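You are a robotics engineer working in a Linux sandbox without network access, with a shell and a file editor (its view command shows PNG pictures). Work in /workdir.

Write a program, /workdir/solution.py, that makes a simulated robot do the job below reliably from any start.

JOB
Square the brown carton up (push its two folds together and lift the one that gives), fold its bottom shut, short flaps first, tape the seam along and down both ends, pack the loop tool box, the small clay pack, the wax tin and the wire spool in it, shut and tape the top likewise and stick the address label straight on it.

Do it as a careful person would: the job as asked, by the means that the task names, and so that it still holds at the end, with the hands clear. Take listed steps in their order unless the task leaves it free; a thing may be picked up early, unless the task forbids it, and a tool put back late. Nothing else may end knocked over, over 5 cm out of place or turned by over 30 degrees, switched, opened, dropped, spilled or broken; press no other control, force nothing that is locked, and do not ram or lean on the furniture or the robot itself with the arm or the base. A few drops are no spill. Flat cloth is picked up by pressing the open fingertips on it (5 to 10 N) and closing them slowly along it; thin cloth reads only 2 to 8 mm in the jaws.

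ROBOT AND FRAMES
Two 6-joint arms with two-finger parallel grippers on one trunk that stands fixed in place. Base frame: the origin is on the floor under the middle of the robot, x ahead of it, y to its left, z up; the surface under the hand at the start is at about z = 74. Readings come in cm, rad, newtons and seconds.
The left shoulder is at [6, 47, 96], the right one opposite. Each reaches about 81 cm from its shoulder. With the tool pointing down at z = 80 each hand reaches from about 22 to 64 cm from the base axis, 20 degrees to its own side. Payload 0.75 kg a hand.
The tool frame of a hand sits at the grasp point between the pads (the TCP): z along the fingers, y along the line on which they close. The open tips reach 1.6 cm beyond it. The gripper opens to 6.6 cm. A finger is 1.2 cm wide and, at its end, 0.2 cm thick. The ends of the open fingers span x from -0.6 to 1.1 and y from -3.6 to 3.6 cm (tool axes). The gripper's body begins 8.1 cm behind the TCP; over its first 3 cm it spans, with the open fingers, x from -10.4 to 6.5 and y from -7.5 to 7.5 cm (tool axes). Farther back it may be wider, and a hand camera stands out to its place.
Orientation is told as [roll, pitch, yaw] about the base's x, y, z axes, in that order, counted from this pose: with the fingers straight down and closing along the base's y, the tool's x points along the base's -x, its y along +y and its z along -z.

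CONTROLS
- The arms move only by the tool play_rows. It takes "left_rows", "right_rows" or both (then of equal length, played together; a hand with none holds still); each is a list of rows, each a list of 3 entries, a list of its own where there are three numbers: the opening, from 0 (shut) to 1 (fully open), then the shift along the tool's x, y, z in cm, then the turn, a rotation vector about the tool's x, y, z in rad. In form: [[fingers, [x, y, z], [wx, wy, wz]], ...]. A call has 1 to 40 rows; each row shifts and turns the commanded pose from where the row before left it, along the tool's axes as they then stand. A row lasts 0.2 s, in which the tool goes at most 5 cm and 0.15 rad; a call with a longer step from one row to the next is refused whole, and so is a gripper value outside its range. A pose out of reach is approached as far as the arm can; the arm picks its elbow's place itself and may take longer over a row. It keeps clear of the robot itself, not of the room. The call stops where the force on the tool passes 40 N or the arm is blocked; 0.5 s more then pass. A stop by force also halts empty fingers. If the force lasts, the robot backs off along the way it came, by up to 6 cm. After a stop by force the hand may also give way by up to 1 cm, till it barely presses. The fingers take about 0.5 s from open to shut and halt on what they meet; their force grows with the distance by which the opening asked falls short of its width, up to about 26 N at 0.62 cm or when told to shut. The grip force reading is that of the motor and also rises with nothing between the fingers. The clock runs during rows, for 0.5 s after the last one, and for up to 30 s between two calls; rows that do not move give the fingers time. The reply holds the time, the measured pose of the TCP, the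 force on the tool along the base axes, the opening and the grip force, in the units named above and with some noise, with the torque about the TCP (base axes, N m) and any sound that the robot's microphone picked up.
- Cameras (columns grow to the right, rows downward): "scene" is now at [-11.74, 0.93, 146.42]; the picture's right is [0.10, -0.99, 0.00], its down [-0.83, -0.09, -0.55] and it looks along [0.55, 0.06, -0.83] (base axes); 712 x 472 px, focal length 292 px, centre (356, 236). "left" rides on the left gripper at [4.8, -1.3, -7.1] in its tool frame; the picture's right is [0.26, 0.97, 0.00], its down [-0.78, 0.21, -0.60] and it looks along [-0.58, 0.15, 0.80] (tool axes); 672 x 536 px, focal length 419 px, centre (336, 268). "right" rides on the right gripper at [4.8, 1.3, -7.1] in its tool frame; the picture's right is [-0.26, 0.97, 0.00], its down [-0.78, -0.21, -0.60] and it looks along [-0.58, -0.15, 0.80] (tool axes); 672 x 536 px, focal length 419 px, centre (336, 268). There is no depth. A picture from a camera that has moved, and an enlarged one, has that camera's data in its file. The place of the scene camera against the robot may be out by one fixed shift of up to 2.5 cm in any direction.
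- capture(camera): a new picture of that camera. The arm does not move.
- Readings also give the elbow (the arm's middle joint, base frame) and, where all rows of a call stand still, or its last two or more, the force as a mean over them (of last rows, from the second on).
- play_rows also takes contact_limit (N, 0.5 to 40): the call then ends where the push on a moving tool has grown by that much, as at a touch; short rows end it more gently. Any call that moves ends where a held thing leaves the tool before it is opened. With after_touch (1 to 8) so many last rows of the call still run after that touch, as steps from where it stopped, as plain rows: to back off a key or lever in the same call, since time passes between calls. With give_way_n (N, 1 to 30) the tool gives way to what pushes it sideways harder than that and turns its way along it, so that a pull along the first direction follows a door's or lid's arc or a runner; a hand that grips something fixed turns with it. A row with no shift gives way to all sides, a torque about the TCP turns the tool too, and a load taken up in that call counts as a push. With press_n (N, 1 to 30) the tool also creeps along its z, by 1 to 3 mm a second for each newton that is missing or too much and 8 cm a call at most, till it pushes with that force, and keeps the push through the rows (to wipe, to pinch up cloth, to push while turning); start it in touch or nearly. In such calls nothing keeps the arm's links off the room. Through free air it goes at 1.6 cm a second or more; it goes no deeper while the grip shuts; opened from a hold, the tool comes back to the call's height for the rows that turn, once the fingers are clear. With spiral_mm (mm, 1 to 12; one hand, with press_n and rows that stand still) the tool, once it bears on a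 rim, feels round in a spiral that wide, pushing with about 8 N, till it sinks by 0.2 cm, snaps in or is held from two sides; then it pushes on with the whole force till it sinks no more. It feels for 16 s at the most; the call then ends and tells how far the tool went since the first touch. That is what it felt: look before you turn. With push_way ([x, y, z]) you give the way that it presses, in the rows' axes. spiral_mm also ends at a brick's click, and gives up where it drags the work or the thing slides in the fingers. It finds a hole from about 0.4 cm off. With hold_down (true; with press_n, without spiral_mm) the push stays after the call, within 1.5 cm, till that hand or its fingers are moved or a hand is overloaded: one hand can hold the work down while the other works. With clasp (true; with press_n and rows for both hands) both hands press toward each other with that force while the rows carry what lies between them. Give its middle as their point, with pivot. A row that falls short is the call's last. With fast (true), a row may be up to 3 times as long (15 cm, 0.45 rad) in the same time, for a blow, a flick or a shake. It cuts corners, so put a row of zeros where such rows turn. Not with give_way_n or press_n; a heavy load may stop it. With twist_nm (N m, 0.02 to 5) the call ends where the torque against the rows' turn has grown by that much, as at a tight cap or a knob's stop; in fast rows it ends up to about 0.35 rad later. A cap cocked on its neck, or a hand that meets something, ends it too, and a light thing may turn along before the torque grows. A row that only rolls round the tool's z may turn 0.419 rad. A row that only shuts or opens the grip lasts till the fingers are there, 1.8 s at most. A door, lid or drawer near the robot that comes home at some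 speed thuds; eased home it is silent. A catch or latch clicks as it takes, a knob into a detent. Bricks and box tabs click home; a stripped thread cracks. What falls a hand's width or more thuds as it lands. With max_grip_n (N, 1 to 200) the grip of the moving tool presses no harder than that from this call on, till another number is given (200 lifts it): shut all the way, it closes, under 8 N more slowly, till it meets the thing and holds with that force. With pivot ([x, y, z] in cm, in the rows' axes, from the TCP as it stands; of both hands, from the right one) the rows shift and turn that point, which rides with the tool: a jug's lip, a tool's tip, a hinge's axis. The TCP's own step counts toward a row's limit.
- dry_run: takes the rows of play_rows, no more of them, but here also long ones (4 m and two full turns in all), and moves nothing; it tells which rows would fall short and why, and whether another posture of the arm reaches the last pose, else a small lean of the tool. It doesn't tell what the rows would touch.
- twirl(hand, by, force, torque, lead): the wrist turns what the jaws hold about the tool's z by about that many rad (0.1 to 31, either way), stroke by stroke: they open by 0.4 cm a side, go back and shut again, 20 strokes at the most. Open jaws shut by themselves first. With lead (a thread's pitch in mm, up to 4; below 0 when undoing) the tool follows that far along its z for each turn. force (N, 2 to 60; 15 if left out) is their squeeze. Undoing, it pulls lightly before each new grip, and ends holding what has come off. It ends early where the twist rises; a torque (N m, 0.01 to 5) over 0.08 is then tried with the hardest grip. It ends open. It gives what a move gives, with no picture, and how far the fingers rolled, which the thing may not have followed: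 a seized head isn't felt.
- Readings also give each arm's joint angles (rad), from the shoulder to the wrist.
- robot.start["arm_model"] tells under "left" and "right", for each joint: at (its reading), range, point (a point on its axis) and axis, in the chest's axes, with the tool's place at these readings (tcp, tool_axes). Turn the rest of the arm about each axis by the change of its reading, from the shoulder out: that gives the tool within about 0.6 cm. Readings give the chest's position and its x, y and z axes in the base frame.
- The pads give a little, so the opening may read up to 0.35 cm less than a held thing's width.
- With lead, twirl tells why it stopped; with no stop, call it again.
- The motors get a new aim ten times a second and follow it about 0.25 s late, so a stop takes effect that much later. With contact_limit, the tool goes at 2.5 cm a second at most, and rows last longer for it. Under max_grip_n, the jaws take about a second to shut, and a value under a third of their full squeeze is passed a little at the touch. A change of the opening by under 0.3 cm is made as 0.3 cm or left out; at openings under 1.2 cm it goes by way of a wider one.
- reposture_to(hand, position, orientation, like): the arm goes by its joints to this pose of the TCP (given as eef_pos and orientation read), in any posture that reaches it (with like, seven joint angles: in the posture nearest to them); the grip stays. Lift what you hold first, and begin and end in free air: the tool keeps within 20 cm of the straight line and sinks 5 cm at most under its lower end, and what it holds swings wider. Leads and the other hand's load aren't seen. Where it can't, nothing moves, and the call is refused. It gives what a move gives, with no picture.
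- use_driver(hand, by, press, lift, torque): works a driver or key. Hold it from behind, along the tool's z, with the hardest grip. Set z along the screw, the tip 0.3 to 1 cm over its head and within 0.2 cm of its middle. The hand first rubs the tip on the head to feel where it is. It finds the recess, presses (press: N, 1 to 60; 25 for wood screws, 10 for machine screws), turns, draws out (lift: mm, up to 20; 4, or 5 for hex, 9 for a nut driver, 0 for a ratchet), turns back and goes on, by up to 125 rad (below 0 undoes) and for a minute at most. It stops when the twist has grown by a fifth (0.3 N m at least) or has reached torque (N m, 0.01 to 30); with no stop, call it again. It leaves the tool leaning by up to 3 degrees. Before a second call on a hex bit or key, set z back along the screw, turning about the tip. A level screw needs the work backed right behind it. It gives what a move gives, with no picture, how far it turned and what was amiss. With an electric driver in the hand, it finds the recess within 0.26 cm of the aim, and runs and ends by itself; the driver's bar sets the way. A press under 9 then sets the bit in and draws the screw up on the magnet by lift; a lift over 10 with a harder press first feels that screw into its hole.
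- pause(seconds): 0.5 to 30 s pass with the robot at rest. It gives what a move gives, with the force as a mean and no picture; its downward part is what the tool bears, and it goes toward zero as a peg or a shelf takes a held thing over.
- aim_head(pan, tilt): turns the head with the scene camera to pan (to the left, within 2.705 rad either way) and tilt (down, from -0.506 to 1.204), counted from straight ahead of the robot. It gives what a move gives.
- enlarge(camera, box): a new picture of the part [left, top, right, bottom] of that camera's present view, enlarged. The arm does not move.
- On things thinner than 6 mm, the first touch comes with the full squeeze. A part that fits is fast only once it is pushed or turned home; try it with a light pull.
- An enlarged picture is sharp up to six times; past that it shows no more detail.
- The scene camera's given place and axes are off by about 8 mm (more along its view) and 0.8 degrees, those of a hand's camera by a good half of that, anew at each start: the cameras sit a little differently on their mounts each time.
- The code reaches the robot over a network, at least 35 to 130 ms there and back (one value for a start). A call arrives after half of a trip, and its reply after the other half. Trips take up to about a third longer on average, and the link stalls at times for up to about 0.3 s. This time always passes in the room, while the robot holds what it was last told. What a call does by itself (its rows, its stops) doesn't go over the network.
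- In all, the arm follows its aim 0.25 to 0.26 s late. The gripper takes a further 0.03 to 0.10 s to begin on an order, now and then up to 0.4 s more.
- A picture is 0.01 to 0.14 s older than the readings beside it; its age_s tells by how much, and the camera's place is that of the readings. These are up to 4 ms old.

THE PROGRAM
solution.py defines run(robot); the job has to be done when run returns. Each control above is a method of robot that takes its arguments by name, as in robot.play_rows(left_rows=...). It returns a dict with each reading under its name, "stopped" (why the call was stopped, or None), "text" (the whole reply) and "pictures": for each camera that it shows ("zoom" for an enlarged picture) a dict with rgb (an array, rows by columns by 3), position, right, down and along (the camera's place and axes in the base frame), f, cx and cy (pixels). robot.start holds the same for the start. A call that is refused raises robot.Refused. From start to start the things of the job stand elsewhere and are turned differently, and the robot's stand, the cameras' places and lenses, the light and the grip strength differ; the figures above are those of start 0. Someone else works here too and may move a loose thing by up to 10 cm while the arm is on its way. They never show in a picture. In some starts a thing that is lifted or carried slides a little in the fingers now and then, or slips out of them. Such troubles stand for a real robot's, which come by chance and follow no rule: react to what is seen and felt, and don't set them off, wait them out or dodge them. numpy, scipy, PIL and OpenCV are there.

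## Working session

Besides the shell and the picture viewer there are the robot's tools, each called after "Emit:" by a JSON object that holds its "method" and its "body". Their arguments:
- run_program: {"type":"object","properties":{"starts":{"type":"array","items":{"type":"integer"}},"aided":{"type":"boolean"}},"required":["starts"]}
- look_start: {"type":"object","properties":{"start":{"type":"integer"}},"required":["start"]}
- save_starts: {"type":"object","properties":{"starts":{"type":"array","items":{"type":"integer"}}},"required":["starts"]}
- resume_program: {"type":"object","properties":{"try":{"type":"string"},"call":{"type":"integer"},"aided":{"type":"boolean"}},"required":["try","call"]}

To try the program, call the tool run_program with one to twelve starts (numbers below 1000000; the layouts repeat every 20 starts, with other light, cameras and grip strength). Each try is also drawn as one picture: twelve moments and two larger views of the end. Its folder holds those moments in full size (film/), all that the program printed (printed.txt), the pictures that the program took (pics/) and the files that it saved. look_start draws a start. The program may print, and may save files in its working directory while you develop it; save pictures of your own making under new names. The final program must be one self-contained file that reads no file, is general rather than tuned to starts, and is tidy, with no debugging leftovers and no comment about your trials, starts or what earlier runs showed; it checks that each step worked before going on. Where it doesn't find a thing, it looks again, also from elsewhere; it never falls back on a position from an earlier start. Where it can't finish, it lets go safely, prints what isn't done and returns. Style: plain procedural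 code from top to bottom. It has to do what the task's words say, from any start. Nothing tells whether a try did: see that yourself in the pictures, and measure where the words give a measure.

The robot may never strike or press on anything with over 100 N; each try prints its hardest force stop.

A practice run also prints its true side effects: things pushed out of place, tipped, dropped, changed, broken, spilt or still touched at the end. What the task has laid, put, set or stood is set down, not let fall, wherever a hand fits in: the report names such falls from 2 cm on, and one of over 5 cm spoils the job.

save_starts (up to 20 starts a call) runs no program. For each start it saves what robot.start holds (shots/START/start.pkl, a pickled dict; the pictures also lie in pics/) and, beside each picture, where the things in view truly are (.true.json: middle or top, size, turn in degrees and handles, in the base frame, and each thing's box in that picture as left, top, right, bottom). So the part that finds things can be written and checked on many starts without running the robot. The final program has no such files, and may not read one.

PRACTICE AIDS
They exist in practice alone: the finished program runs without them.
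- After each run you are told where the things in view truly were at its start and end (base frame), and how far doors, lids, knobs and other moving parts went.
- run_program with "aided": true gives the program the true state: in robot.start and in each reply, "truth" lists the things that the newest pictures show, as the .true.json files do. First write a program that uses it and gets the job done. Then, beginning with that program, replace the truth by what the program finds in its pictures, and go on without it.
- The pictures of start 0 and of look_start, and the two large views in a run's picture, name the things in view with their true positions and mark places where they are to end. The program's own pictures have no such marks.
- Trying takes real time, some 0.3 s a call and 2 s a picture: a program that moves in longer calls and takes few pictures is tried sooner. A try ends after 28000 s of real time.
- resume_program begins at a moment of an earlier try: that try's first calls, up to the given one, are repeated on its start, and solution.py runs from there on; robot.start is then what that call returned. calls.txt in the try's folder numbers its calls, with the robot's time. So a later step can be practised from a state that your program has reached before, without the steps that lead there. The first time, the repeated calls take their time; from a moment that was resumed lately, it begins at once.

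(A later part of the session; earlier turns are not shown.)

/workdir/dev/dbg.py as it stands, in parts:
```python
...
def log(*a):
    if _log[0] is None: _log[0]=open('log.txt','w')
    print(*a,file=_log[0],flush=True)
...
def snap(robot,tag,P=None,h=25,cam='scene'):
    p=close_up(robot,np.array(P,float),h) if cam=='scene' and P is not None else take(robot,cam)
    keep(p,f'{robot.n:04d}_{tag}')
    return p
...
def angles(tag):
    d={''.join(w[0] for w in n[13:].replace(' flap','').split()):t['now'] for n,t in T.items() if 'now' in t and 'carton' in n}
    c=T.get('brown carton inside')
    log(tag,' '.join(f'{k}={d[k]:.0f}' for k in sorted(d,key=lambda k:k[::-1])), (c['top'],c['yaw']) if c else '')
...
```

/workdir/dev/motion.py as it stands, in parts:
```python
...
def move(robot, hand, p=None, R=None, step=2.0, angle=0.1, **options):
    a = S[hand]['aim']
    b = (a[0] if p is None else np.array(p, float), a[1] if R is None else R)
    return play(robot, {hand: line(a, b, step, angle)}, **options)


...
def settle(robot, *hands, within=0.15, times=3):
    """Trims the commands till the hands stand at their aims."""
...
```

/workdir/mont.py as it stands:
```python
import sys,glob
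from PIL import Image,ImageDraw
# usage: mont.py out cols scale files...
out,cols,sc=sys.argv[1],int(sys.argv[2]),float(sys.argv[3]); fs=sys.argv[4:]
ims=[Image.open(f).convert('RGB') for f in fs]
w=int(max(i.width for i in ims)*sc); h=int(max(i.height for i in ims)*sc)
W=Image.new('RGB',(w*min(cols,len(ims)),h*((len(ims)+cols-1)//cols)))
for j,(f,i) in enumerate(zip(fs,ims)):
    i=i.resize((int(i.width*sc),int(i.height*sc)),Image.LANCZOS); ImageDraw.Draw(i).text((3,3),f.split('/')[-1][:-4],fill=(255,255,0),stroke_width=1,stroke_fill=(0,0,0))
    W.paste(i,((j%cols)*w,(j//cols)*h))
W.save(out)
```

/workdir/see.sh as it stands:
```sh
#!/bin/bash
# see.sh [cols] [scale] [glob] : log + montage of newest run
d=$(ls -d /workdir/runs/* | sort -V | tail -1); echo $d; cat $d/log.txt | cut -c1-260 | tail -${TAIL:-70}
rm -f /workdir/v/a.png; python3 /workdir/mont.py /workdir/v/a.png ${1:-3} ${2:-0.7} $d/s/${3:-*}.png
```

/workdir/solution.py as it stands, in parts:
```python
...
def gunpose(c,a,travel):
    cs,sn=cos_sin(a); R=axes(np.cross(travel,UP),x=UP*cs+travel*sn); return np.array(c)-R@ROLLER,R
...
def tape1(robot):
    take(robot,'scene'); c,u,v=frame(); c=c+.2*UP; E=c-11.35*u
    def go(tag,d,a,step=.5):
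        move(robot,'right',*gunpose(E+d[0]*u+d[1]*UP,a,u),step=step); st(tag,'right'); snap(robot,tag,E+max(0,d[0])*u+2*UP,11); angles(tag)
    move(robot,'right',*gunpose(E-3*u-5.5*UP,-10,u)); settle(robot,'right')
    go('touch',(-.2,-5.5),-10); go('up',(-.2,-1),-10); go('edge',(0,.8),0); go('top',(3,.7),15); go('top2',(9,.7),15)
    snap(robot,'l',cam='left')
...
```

View /workdir/v/a.png

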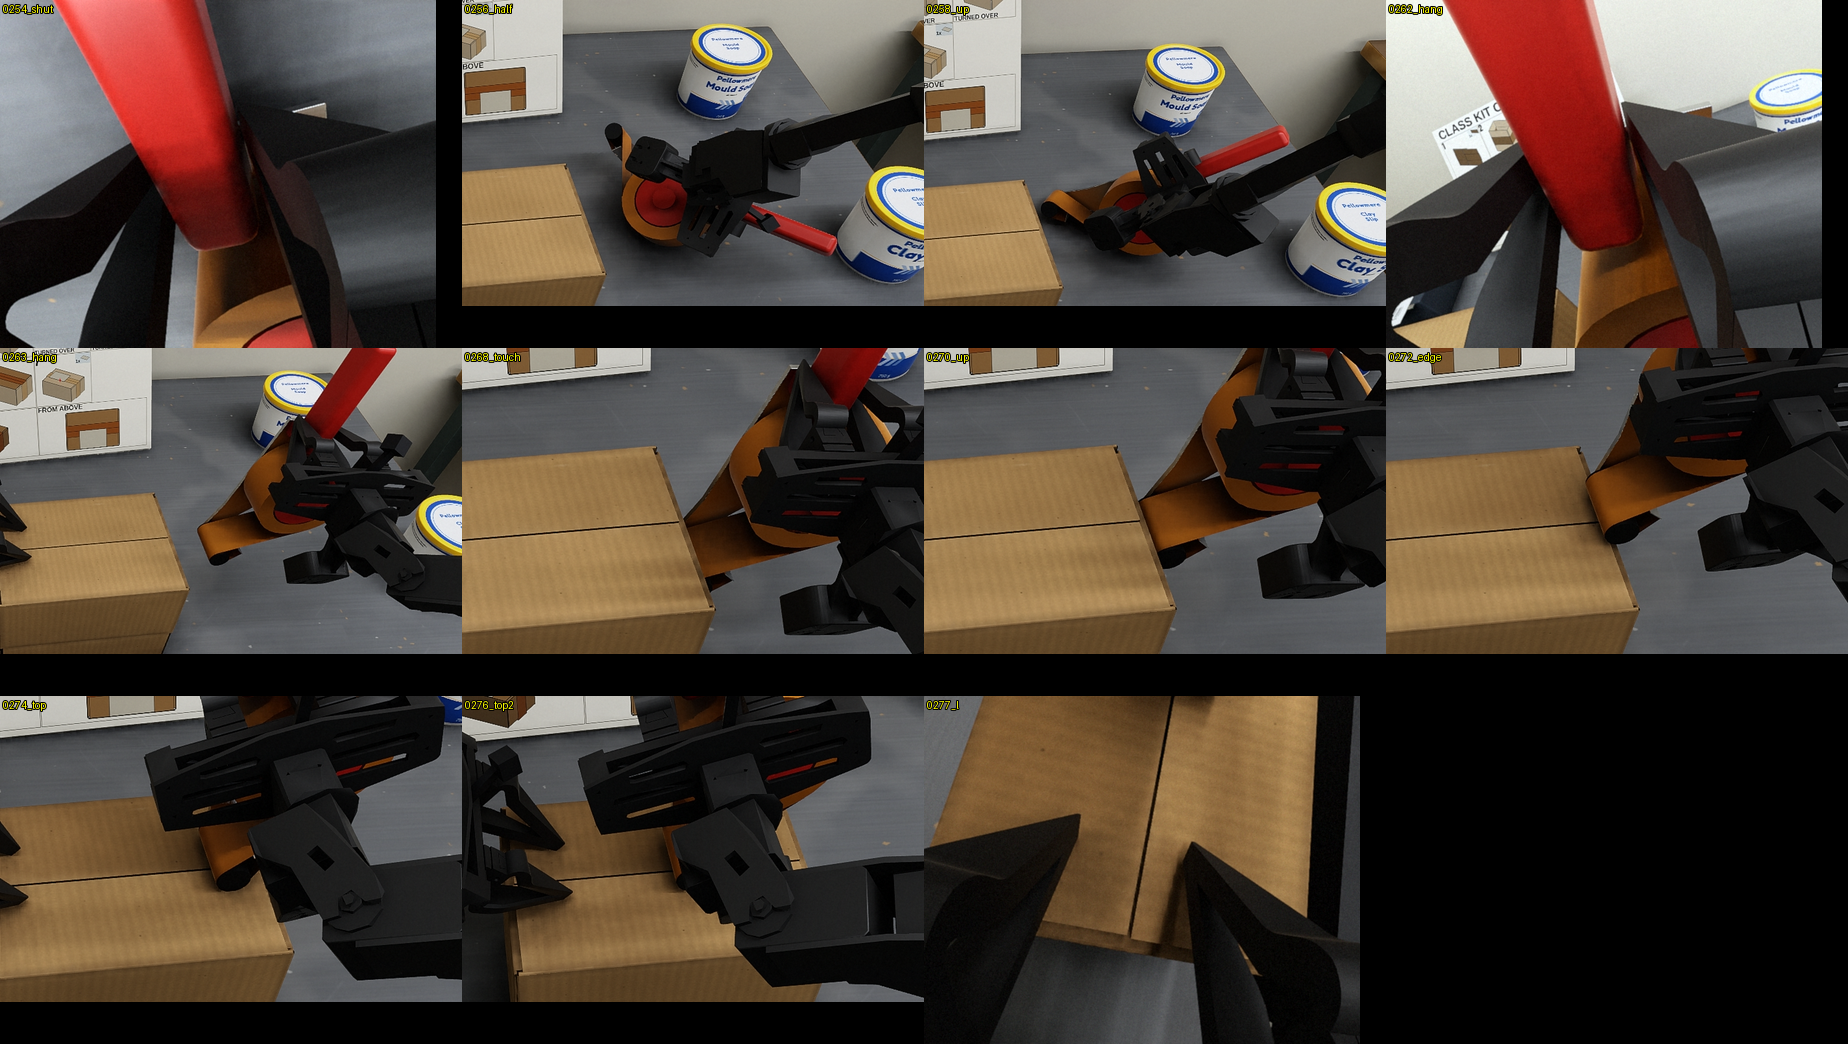

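```bash
cd /workdir; ls runs/048_start6/film | tail -4; ls v | head -50; ls runs/001*/ runs/001*/pics runs/002*/pics | head -60
```

```text
08_388s.png
09_388s.png
10_405s.png
11_405s.png
a.png
b.png
m0.png
m1.png
sets.pkl
runs/002_start1/pics:
000_left.json
000_left.png
000_right.json
000_right.png
000_scene.json
000_scene.pngls: cannot access 'runs/001*/': No such file or directory
ls: cannot access 'runs/001*/pics': No such file or directory
```

```bash
cd /workdir; python3 - <<'E'
s=open('solution.py').read()
a=s.index("    move(robot,'right',*gunpose(E-3*u"); b=s.index("def run")
s=s[:a]+'''    snap(robot,'card',[70,0,84],14)
    move(robot,'right',*gunpose(E-3*u-5.5*UP,-35,u)); settle(robot,'right')
    go('touch',(1.8,-5.5),-35); robot.pause(seconds=2); go('up',(1.8,-1.5),-35); go('edge',(1,.2),-15); go('top',(3,0),15); go('top2',(11,0),15); go('lift',(12,4),40)
    snap(robot,'l',cam='left')
'''+s[b:]
s=s.replace("angles(tag)\n","angles(tag); log(S['read']['right_wrist_torque'],S['read']['right_grasp_force'])\n")
open('solution.py','w').write(s)
E
echo "048_start6 gun" > resume.txt
```

```text
(no output)
```

Emit:
{"method": "resume_program", "body": {"try": "048_start6", "call": 263, "aided": true}}

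```text
start 6: the program ran to its end; ended at 419 s after 20 calls; force stops 0; side effects: kit carton back bottom is still touched; kit carton front bottom is still touched; kit gun is still touched; picture: runs/049_start6/film.png
truly, at the start (base frame, cm): brown carton middle [43.0, -10.7, 74.2], turned -80.0 degrees; loop tool box middle [42.2, 18.3, 75.2], turned 100.0 degrees; brown carton inside top [38.9, -11.4, 81.8], turned -80.0 degrees; small clay pack middle [31.9, 14.1, 75.6], turned -54.0 degrees; wax tin middle [39.5, 36.2, 75.3], turned -137.0 degrees; wire spool middle [30.4, 30.6, 75.7], turned 36.0 degrees; address label middle [55.0, 20.1, 81.5], turned -83.0 degrees; brown carton left bottom flap middle [34.3, -8.7, 74.8], turned to 0.0 degrees (shut 90.0, open 0.0); lid middle [41.0, 47.5, 84.6], turned -90.0 degrees; brown carton front bottom flap middle [34.5, -12.2, 74.2], turned to 0.0 degrees (shut 90.0, open 0.0); brown carton left wall middle [42.4, -7.2, 74.8], turned to 2.0 degrees (shut 90.0, open 0.0); brown carton left top flap middle [50.5, -5.8, 74.8], turned to 0.0 degrees (shut 90.0, open 0.0); brown carton front top flap middle [51.5, -9.2, 74.2], turned to 0.0 degrees (shut 90.0, open 0.0); shellac tub middle [41.0, 47.5, 79.4], turned -90.0 degrees; brown carton back bottom flap middle [37.1, -27.0, 75.1], turned to 0.0 degrees (shut 90.0, open 0.0); brown carton back wall middle [45.6, -25.5, 75.1], turned to 178.0 degrees (shut 90.0, open 0.0)
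truly, at the end (base frame, cm): brown carton middle [27.9, -12.0, 86.4], turned -86.0 degrees; loop tool box middle [42.2, 18.4, 75.2], turned 100.0 degrees; brown carton inside top [35.6, -11.5, 90.6], turned -86.0 degrees; small clay pack middle [32.0, 16.1, 75.6], turned -51.0 degrees; wax tin middle [39.5, 36.2, 75.3], turned -137.0 degrees; wire spool middle [30.4, 30.6, 75.7], turned 36.0 degrees; address label middle [55.0, 20.1, 81.5], turned -83.0 degrees; brown carton left bottom flap middle [35.1, -4.3, 90.8], turned to 90.0 degrees (shut 90.0, open 0.0); red tape gun middle [34.9, -5.5, 111.0], turned -85.0 degrees; brown carton left wall middle [34.9, -0.4, 86.4], turned to 89.5 degrees (shut 90.0, open 0.0); brown carton back bottom flap middle [39.4, -11.4, 91.2], turned to 90.3 degrees (shut 90.0, open 0.0); brown carton front bottom flap middle [31.7, -11.8, 91.2], turned to 90.3 degrees (shut 90.0, open 0.0); brown carton back wall middle [43.3, -11.2, 86.4], turned to 90.5 degrees (shut 90.0, open 0.0); brown carton left top flap middle [34.9, -0.5, 78.2], turned to 0.3 degrees (shut 90.0, open 0.0); brown carton right bottom flap middle [36.1, -19.0, 90.7], turned to 91.7 degrees (shut 90.0, open 0.0); brown carton front top flap middle [28.0, -12.0, 77.8], turned to 1.1 degrees (shut 90.0, open 0.0)
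truly, parts that move: brown carton left bottom flap turns from 90 (shut) to 0 (open) degrees: 0 at the start, 0 to 90 on the way, 90 at the end; brown carton front bottom flap turns from 90 (shut) to 0 (open) degrees: 0 at the start, 0 to 90.3 on the way, 90.3 at the end; brown carton left wall turns from 90 (shut) to 0 (open) degrees: 2 at the start, 2 to 89.5 on the way, 89.5 at the end; brown carton left top flap turns from 90 (shut) to 0 (open) degrees: 0 at the start, 0 to 0.3 on the way, 0.3 at the end; brown carton front top flap turns from 90 (shut) to 0 (open) degrees: 0 at the start, 0 to 1.1 on the way, 1.1 at the end; brown carton back bottom flap turns from 90 (shut) to 0 (open) degrees: 0 at the start, 0 to 90.3 on the way, 90.3 at the end; brown carton back wall turns from 90 (shut) to 0 (open) degrees: 178 at the start, 90.5 to 178 on the way, 90.5 at the end; brown carton right bottom flap turns from 90 (shut) to 0 (open) degrees: 91.7 at the start, 91.7 to 91.7 on the way, 91.7 at the end
```

```bash
cd /workdir; ./see.sh 3 0.9
```

```text
/workdir/runs/049_start6
touch r tip [ 39.9 -35.2  99.7] e [-0.  -0.6  0.3] er [-2. -0. -1.] F [-3. -9. -1.] w 2.3 q [ 0.7 -0.1  2.8 -2.4  1.2  0.3]
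touch bb=90 fb=90 lb=90 rb=92 lt=0 bw=90 lw=90 rw=90 ([35.6, -11.6, 90.6], -86.0)
[-0.67, 0.17, 0.15] 30.0
  [273] TEXT ['heard: rip']
up r tip [ 39.8 -34.9 103.3] e [-0.1 -0.2 -0.2] er [-2. -0. -1.] F [  1.  -4. -11.] w 2.31 q [ 0.7 -0.3  2.7 -2.3  1.1  0.1]
up bb=90 fb=90 lb=90 rb=92 ft=1 lt=0 bw=90 lw=90 ([35.6, -11.4, 90.7], -86.0)
[-0.71, -0.23, -0.06] 30.0
edge r tip [ 39.5 -29.4 109. ] e [-0.2  0.5  0. ] er [-2. -1.  1.] F [ 2. -2. -8.] w 2.3 q [ 0.9 -0.3  2.5 -2.1  1.  -0.6]
edge bb=90 fb=90 lb=90 rb=92 ft=1 lt=0 bw=90 lw=90 ([35.6, -11.6, 90.6], -86.0)
[-0.19, 0.05, 0.11] 29.7
  [277] TEXT ['heard: rip']
top r tip [ 38.7 -17.7 111.3] e [-0.4  0.5  0.9] er [-1. -2.  2.] F [-2. -6. -4.] w 2.18 q [ 1.2 -0.1  2.2 -1.9  1.2 -1.2]
top bb=90 fb=90 lb=90 rb=92 ft=1 lt=0 bw=90 lw=90 ([35.6, -11.5, 90.6], -86.0)
[0.14, -0.01, 0.09] 30.1
top2 r tip [ 38.2  -9.7 111.5] e [-0.5  0.5  1.1] er [-1. -2.  2.] F [-1. -6. -5.] w 2.18 q [ 1.3  0.2  1.9 -1.8  1.3 -1.3]
top2 bb=90 fb=90 lb=90 rb=92 ft=1 lt=0 bw=90 lw=90 ([35.6, -11.5, 90.6], -86.0)
[0.17, 0.01, 0.15] 29.9
  [281] TEXT ['heard: snap']
lift r tip [ 37.6  -1.  113.3] e [-0.6  0.4  1.5] er [-1. -3.  2.] F [-1. -8. -4.] w 2.18 q [ 1.3  0.4  1.5 -1.7  1.3 -1.9]
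lift bb=90 fb=90 lb=90 rb=92 ft=1 lt=0 bw=90 lw=90 ([35.6, -11.5, 90.6], -86.0)
[0.26, -0.01, 0.18] 30.5
== done tape1 call 283 t 418.6
```

View /workdir/v/a.png

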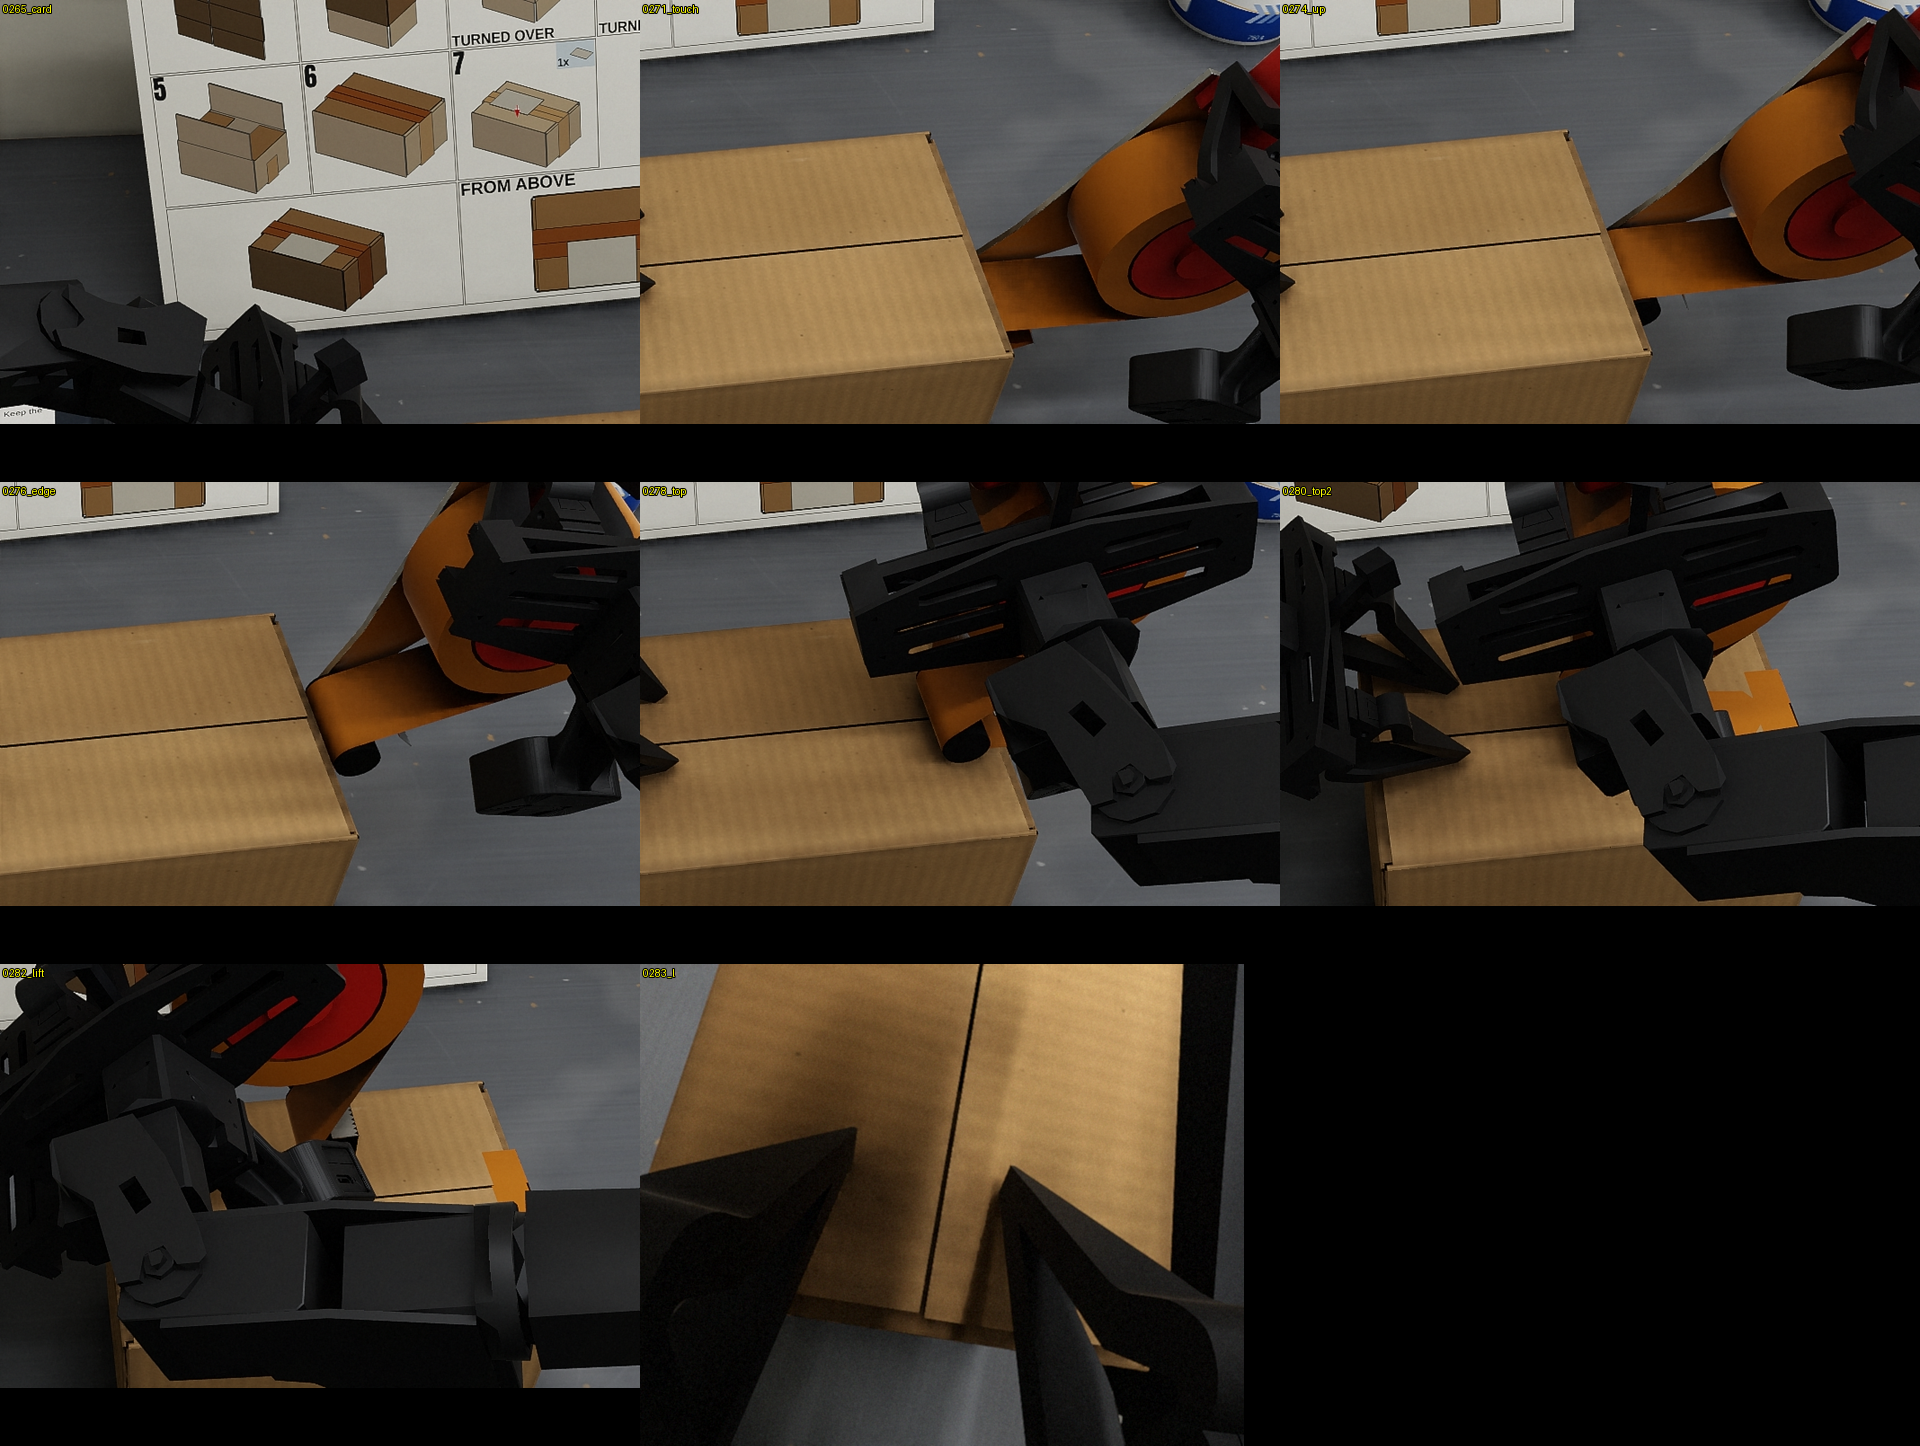

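```bash
cd /workdir && cat solution.py && cat dev/dbg.py && cat see.sh
```

```text
import sys; sys.path.insert(0,'/workdir/dev')
from dbg import *
def at(t,R): return np.asarray(t,float)-R@TIP
def lean(d,a,x): return axes(np.sin(np.radians(a))*np.asarray(d)-np.cos(np.radians(a))*UP,x=x)
G=vec(1.0,.3,0)
def calib(robot): pass
def drag(robot): pass
def sq1(robot): pass
def sq2(robot): pass
def sq3(robot): pass
def stand(robot): pass
def short1(robot): pass
def short2(robot): pass
def over(robot): pass
def long1(robot): pass
def hold(robot): pass
def hinge(name): t=TT['brown carton '+name]; return np.array(t['pivot'])+G
def about(P,a,pose):
    Q=turn(a); return P+Q@(pose[0]-P),Q@pose[1]
V=vec(36,-12,90)
def frame():
    b,f=hinge('back bottom flap'),hinge('front bottom flap'); ax=np.array(TT['brown carton back bottom flap']['axis'])
    u=unit(ax*[1,1,0]*np.sign(ax[1])); return (b+f)/2,u,np.cross(u,UP)
def view(robot,hand,target,sight,dist,right,tag):
    sight=unit(sight); R=axes(sight,x=right)@FACING[hand].T; p=vec(*target)-sight*dist-R@LENS[hand]
    log(tag,p,ik(hand,p,R),slack(ik(hand,p,R)))
    if slack(ik(hand,p,R))<0: return
    swing(robot,hand,p,R); robot.pause(seconds=.5); snap(robot,tag,cam=hand)
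ROLLER=vec(-18.5,-3.17,-.7)
def gunpose(c,a,travel):
    cs,sn=cos_sin(a); R=axes(np.cross(travel,UP),x=UP*cs+travel*sn); return np.array(c)-R@ROLLER,R
def gun(robot):
    shift(robot,'left',-.4*UP)
    R0=rz(5)@DOWN; P=vec(40.8,-45.15,76.3); S['right']['grip']=.8
    swing(robot,'right',P+12*UP,R0); move(robot,'right',P+4*UP); settle(robot,'right'); move(robot,'right',P,step=1); grip(robot,'right',0,4); st('shut','right')
    snap(robot,'shut',cam='right')
    path=[]
    for al,be,a,dx,dy in chain([(-85,90,-90,0,0),(-58,50,-75,4,-1),(-35,20,-42,9,-1)]):
        R=facing(al,be,a); p=P+vec(dx,dy,0); p[2]=74.2-R[2]@lowest(R); path.append((p,R))
    log('ease',ease('right',path))
    play(robot,{'right':path[:10]}); snap(robot,'half',[52,-42,85],20)
    play(robot,{'right':path[10:]}); snap(robot,'up',[52,-42,88],20); st('up','right'); S['right']['load']=(4.5,vec(-8.5,1.4,-.4))
    move(robot,'right',p+vec(-3,0,14),facing(-25,5,-15))
    c,u,v=frame(); p,R=gunpose(c-17*u-2*UP,-10,u); log(p,ik('right',p,R))
    move(robot,'right',p,R); settle(robot,'right'); st('hang','right'); snap(robot,'hang',cam='right'); snap(robot,'hang',c-17*u+6*UP,18)
ROLL=vec(-7.8,2.8,-.7)
def facing(al,be,a):
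    c,s=cos_sin(a); return rz(al)@ry(be)@axes([1,0,0],x=[0,s,c])
def lowest(R):
    z=R[2]; flat=vec(z[0],z[1],0)/(np.hypot(z[0],z[1])+.02)
    return min((c-r*flat-vec(0,0,2.7*np.sign(z[2])) for c,r in ((ROLLER,1.25),(ROLL,5.3))),key=lambda p:p@z)
def chain(keys,n=10):
    return [k for a,b in zip(keys,keys[1:]) for k in np.linspace(a,b,n+1)[1:]]
def tape1(robot):
    take(robot,'scene'); c,u,v=frame(); c=c+.2*UP; E=c-11.35*u
    def go(tag,d,a,step=.5):
        move(robot,'right',*gunpose(E+d[0]*u+d[1]*UP,a,u),step=step); st(tag,'right'); snap(robot,tag,E+max(0,d[0])*u+2*UP,11); angles(tag); log(S['read']['right_wrist_torque'],S['read']['right_grasp_force'])
    snap(robot,'card',[70,0,84],14)
    move(robot,'right',*gunpose(E-3*u-5.5*UP,-35,u)); settle(robot,'right')
    go('touch',(1.8,-5.5),-35); robot.pause(seconds=2); go('up',(1.8,-1.5),-35); go('edge',(1,.2),-15); go('top',(3,0),15); go('top2',(11,0),15); go('lift',(12,4),40)
    snap(robot,'l',cam='left')
def run(robot): drive(robot,[calib,drag,sq1,sq2,sq3,stand,short1,short2,over,long1,hold,gun,tape1])
import pickle,json,os,sys,traceback
import numpy as np
from vision import *
np.set_printoptions(precision=2,suppress=True,linewidth=200)
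class Counter:
    def __init__(s,robot,n=0): s._r=robot; s.n=n; s.start=robot.start; s.Refused=robot.Refused
    def __getattr__(s,name):
        f=getattr(s._r,name)
        def g(**k):
            s.n+=1
            r=f(**k)
            if 'truth' in r: T.clear(); T.update({t['name']:t for t in r['truth']}); TT.update(T)
            if r.get('stopped'): log(f'  [{s.n}] STOP',r['stopped'][:150])
            extra=[l for l in r['text'].split('\n') if l and not l.startswith(('left_','right_','time_s','chest','head pan','right joints','left joints','stopped','stops so','taken')) and 'times; it has' not in l and 'the force is the mean' not in l]
            if extra and name!='dry_run': log(f'  [{s.n}] TEXT',extra)
            return r
        return g
T={}; TT={}
_log=[None]
def log(*a):
    if _log[0] is None: _log[0]=open('log.txt','w')
    print(*a,file=_log[0],flush=True)
def st(tag,*hands):
    for h in hands or HANDS:
        p,R=pose(h); a=S[h]['aim']
        log(tag,h[0],'tip',tip(h).round(1),'e',(p-a[0]).round(1),'er',np.degrees(rotvec(R@a[1].T)).round(0),'F',force(h).round(0),'w',width(h),'q',joints(h).round(1))
def snap(robot,tag,P=None,h=25,cam='scene'):
    p=close_up(robot,np.array(P,float),h) if cam=='scene' and P is not None else take(robot,cam)
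    keep(p,f'{robot.n:04d}_{tag}')
    return p
def keep(p,name):
    os.makedirs('s',exist_ok=True)
    cv2.imwrite(f's/{name}.png',p['rgb'][:,:,::-1]); pickle.dump(({k:v for k,v in p.items() if k!='rgb'},dict(T)),open(f's/{name}.pkl','wb'))
def fetch(f):
    p,t=pickle.load(open(f[:-4]+'.pkl','rb')); p['rgb']=cv2.imread(f)[:,:,::-1].copy(); p['T']=t; return p
def angles(tag):
    d={''.join(w[0] for w in n[13:].replace(' flap','').split()):t['now'] for n,t in T.items() if 'now' in t and 'carton' in n}
    c=T.get('brown carton inside')
    log(tag,' '.join(f'{k}={d[k]:.0f}' for k in sorted(d,key=lambda k:k[::-1])), (c['top'],c['yaw']) if c else '')
def drive(robot,stages):
    resumed=robot.start.get('time_s',1)!=0
    if resumed:
        src,name=open('/workdir/resume.txt').read().split()[:2]
        n,state,t,tt=pickle.load(open(f'/workdir/runs/{src}/ck_{name}.pkl','rb'))
        robot=Counter(robot,n); S.clear(); S.update(state); T.update(t); TT.update(tt)
        names=[s.__name__ for s in stages]
        stages=stages[names.index(name)+1:]
    else:
        robot=Counter(robot); begin(robot); T.update({t['name']:t for t in robot.start.get('truth',[])}); TT.update(T)
    try:
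        for s in stages:
            s(robot)
            pickle.dump((robot.n,S,T,TT),open(f'ck_{s.__name__}.pkl','wb'))
            log('== done',s.__name__,'call',robot.n,'t',S['read']['time_s'])
    except Exception:
        log(traceback.format_exc()); print('EXC',traceback.format_exc()[-300:])
#!/bin/bash
# see.sh [cols] [scale] [glob] : log + montage of newest run
d=$(ls -d /workdir/runs/* | sort -V | tail -1); echo $d; cat $d/log.txt | cut -c1-260 | tail -${TAIL:-70}
rm -f /workdir/v/a.png; python3 /workdir/mont.py /workdir/v/a.png ${1:-3} ${2:-0.7} $d/s/${3:-*}.png
```

```bash
cd /workdir && cat dev/motion.py
```

```text
import re

import cv2
import numpy as np
from scipy.ndimage import map_coordinates
from scipy.optimize import least_squares
from scipy.spatial.transform import Rotation as Rot

HANDS = ('left', 'right')
TABLE = 74.0
UP = np.array([0.0, 0.0, 1.0])
DOWN = np.diag([-1.0, 1.0, -1.0])
SHOULDER = {'left': np.array([6.0, 47.0, 96.0]), 'right': np.array([6.0, -47.0, 96.0])}
SIGN = {'left': -1, 'right': 1}
Q_LOW = np.array([-3.054, -1.815, 0.035, -3.054, -1.8326, -3.054])
Q_HIGH = np.array([3.054, 1.2217, 3.1067, 3.054, 2.199, 3.054])
HAND_LENGTH = 19.97
TIP = np.array([0.25, 0.0, 1.56])
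STIFFNESS = np.array([43.0, 265.0, 227.0, 10.4, 37.1, 10.4])
SAG = np.radians([0.0, 0.19, 0.075, 0.55, 0.25, 0.0])
FRICTION = np.radians([0.17, 0.35, 0.25, 0.26, 0.22, 0.18])
LOAD_FRICTION = np.radians([0.0, 0.085, 0.06, 0.0, 0.0, 0.0])
S = {}


class Failure(Exception):
    pass


# ---------------------------------------------------------------- geometry

def vec(*v):
    return np.array(v, float)


def unit(v):
    return np.asarray(v, float) / np.linalg.norm(v)


def turn(v):
    return Rot.from_rotvec(np.asarray(v, float)).as_matrix()


def rotvec(R):
    return Rot.from_matrix(R).as_rotvec()


def cos_sin(degrees):
    return np.cos(np.radians(degrees)), np.sin(np.radians(degrees))


def rx(degrees):
    c, s = cos_sin(degrees)
    return np.array([[1, 0, 0], [0, c, -s], [0, s, c]])


def ry(degrees):
    c, s = cos_sin(degrees)
    return np.array([[c, 0, s], [0, 1, 0], [-s, 0, c]])


def rz(degrees):
    c, s = cos_sin(degrees)
    return np.array([[c, -s, 0], [s, c, 0], [0, 0, 1]])


def axes(z, x=None, y=None):
    """The rotation with the given z axis whose x (or y) axis is nearest to the given one."""
    z = unit(z)
    if x is None:
        x = np.cross(y, z)
    x = unit(np.asarray(x, float) - z * np.dot(x, z))
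    return np.stack([x, np.cross(z, x), z], 1)


# ---------------------------------------------------------------- the arms

def links(hand, q):
    """Joint axes, elbow, wrist and the tool's axes."""
    s, d = SIGN[hand], np.degrees(q)
    upper = rz(s * d[0]) @ ry(d[1])
    fore = upper @ ry(d[2])
    rolled = fore @ rz(s * d[3])
    R = rolled @ ry(d[4]) @ rz(s * d[5])
    elbow = SHOULDER[hand] + upper @ vec(6, 0, 30)
    hinges = np.array([s * UP, upper[:, 1], upper[:, 1], s * fore[:, 2], rolled[:, 1], s * R[:, 2]])
    return hinges, elbow, elbow + 30 * fore[:, 2], R


def fk(hand, q):
    _, _, wrist, R = links(hand, q)
    return wrist + HAND_LENGTH * R[:, 2], R


def ik(hand, p, R, flip=1):
    """Joint angles for a pose, with the wrist bent to the side given by flip."""
    s = SIGN[hand]
    w = np.asarray(p) - HAND_LENGTH * R[:, 2] - SHOULDER[hand]
    upper, kink = np.hypot(6, 30), np.arctan2(6, 30)
    c = np.clip((w @ w - upper ** 2 - 900) / (60 * upper), -1, 1)
    bend = np.arccos(c)
    q0 = np.arctan2(w[1], w[0])
    q1 = np.arctan2(np.hypot(w[0], w[1]), w[2]) - np.arctan2(30 * np.sin(bend), upper + 30 * c) - kink
    M = (rz(np.degrees(q0)) @ ry(np.degrees(q1 + bend + kink))).T @ R
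    return vec(s * q0, q1, bend + kink, s * np.arctan2(flip * M[1, 2], flip * M[0, 2]),
               flip * np.arccos(np.clip(M[2, 2], -1, 1)), s * np.arctan2(flip * M[2, 1], -flip * M[2, 0]))


def slack(q):
    """How far a posture is from the joints' ends, the stretched arm and the straight wrist."""
    return min((q - Q_LOW).min(), (Q_HIGH - q).min(), q[2] - 0.45, abs(q[4]) - 0.15, 2.0 - q[4])


def ease(hand, path, flip=1):
    """The least slack along a path; below zero also where the wrist would have to spin round."""
    q = np.array([ik(hand, *point[:2], flip) for point in path])
    return min(min(slack(a) for a in q), 1 - np.abs(np.diff(q, axis=0)).max(initial=0))


def leverage(hand, q, point):
    """Rows: the torque in N m at each joint for 1 N at the point."""
    hinges, elbow, wrist, _ = links(hand, q)
    roots = np.array([SHOULDER[hand], SHOULDER[hand], elbow, elbow, wrist, wrist])
    return np.cross(hinges, point - roots) / 100


def weight(hand, q):
    """The torque of the arm's own weight at each joint."""
    _, elbow, wrist, R = links(hand, q)
    parts = ((2, 7.8, 0.35 * SHOULDER[hand] + 0.65 * elbow), (3, 2.9, 0.6 * elbow + 0.4 * wrist),
             (4, 3.9, 0.2 * elbow + 0.8 * wrist), (6, 7.8, wrist + R @ vec(-1, 0, 9)))
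    return -sum(load * leverage(hand, q, centre)[:, 2] * (np.arange(6) < last) for last, load, centre in parts)


def note(reply):
    S['read'].update({key: value for key, value in reply.items() if key != 'pictures'})
    return reply


def read_pose(hand):
    r = S['read']
    return np.array(r[hand + '_eef_pos']), Rot.from_euler('xyz', r[hand + '_orientation']).as_matrix() @ DOWN


def read_joints(hand):
    return np.delete(S['read'][hand + '_joint angles'], 2)


def joints(hand):
    return read_joints(hand) + S[hand]['offset']


def pose(hand):
    return fk(hand, joints(hand))


def tip(hand):
    p, R = pose(hand)
    return p + R @ TIP


def width(hand):
    return S['read'][hand + '_width']


def force(hand):
    return np.array(S['read'][hand + '_contact_force'])


def begin(robot):
    S.clear()
    S['read'] = {}
    note(robot.start)
    for hand in HANDS:
        S[hand] = dict(offset=np.zeros(6), mount=np.zeros(6), grip=1.0, load=None, sent=read_pose(hand))
        rest(hand)


def rest(hand):
    """Takes the place where the arm stands for its aim."""
    S[hand].update(aim=pose(hand), q=joints(hand), way=np.zeros(6), trim=np.zeros(6))


def command(hand, q):
    """The pose to ask for so that the soft, rubbing joints come to rest at q."""
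    arm = S[hand]
    arm['way'] = np.clip(arm['way'] + (q - arm['q']) / 0.004, -1, 1)
    arm['q'] = q
    torque = weight(hand, q)
    lead = arm['way'] * (FRICTION + LOAD_FRICTION * np.abs(torque)) - SAG * torque + arm['trim']
    if arm['load'] is not None:
        p, R = fk(hand, q)
        lead = lead + arm['load'][0] * leverage(hand, q, p + R @ arm['load'][1])[:, 2] / STIFFNESS
    return fk(hand, q - arm['offset'] + lead)


def swing(robot, hand, p, R):
    """Goes to a pose by the joints, through free air, never below the straight line."""
    arm = S[hand]
    start, goal = arm['q'], ik(hand, p, R)
    low, path = arm['aim'][0][2], []
    for t in np.linspace(0, 1, 2 + int(np.abs((goal - start) * vec(2, 2, 1.5, 1, 1, 1)).max() / 0.12))[1:]:
        place, facing = fk(hand, start + (goal - start) * t)
        place[2] = max(place[2], low + (p[2] - low) * t)
        path.append((place, facing))
    arm['trim'] = np.zeros(6)
    return play(robot, {hand: path})


def line(a, b, step=2.0, angle=0.1, count=None):
    w = rotvec(a[1].T @ b[1])
    if count is None:
        count = int(max(1, np.ceil(np.linalg.norm(b[0] - a[0]) / step), np.ceil(np.linalg.norm(w) / angle)))
    return [(a[0] + (b[0] - a[0]) * t, a[1] @ turn(w * t)) for t in np.arange(1, count + 1) / count]


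def play(robot, paths, **options):
    """Leads the hands along lists of poses, in step with each other; a pose may carry a new opening."""
    count = max(len(path) for path in paths.values())
    trail = {hand: [S[hand]['sent']] for hand in paths}
    for k in range(count):
        goal = {}
        for hand, path in paths.items():
            arm, point = S[hand], path[min(k, len(path) - 1)]
            arm['aim'], arm['grip'] = point[:2], point[2] if len(point) > 2 else arm['grip']
            goal[hand] = command(hand, ik(hand, *arm['aim'], np.sign(arm['q'][4])))
        pieces = max(len(line(trail[hand][-1], goal[hand], 4.8, 0.145)) for hand in paths)
        for hand in paths:
            trail[hand] += [(p, R, float(S[hand]['grip'])) for p, R in line(trail[hand][-1], goal[hand], count=pieces)]
    for first in range(0, len(trail[hand]) - 1, 40):
        part = {hand: trail[hand][first:first + 41] for hand in paths}
        rows = {hand + '_rows': [[b[2], (a[1].T @ (b[0] - a[0])).tolist(), rotvec(a[1].T @ b[1]).tolist()]
                                 for a, b in zip(poses, poses[1:])] for hand, poses in part.items()}
        reply = note(robot.play_rows(**rows, **options))
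        short = not reply['stopped'] and 'out of reach' in reply['text']
        for hand in paths:
            S[hand]['sent'] = part[hand][-1][:2]
            if short:
                anchor(robot, hand)
            elif reply['stopped']:
                S[hand]['sent'] = sent_after_stop(hand, part[hand], reply['stopped'])
                rest(hand)
        if short:
            reply['stopped'] = 'out of reach'
        if reply['stopped']:
            break
    return reply


def anchor(robot, hand):
    """Makes the commanded pose known again by sending the arm to where it stands."""
    r, S[hand]['sent'] = S['read'], read_pose(hand)
    try:
        note(robot.reposture_to(hand=hand, position=list(r[hand + '_eef_pos']), orientation=list(r[hand + '_orientation']),
                                like=list(r[hand + '_joint angles'])))
    except robot.Refused:
        pass
    rest(hand)


def sent_after_stop(hand, poses, why):
    row = re.search(r'row (\d+)', why)
    if not row or "row's line" not in why:
        return read_pose(hand)
    a, b = poses[int(row[1]) - 1:int(row[1]) + 1]
    d = b[0] - a[0]
    t = (read_pose(hand)[0] - a[0]) @ d / max(d @ d, 1e-9)
    return a[0] + t * d, a[1] @ turn(rotvec(a[1].T @ b[1]) * np.clip(t, 0, 1))


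def move(robot, hand, p=None, R=None, step=2.0, angle=0.1, **options):
    a = S[hand]['aim']
    b = (a[0] if p is None else np.array(p, float), a[1] if R is None else R)
    return play(robot, {hand: line(a, b, step, angle)}, **options)


def shift(robot, hand, d, **options):
    return move(robot, hand, S[hand]['aim'][0] + np.asarray(d, float), **options)


def grip(robot, hand, opening, rows=2, **options):
    S[hand]['grip'] = opening
    return play(robot, {hand: [S[hand]['aim']] * rows}, **options)


def settle(robot, *hands, within=0.15, times=3):
    """Trims the commands till the hands stand at their aims."""
    for _ in range(times):
        off = [h for h in hands if within < np.linalg.norm(pose(h)[0] - S[h]['aim'][0]) < 2]
        if not off:
            break
        for hand in off:
            arm = S[hand]
            error = arm['q'] - joints(hand)
            worth = np.abs(error) > 0.0015
            arm['way'] = np.where(worth, np.sign(error), arm['way'])
            arm['trim'] = arm['trim'] + error * worth
        play(robot, {hand: [S[hand]['aim']] * 2 for hand in off})
```

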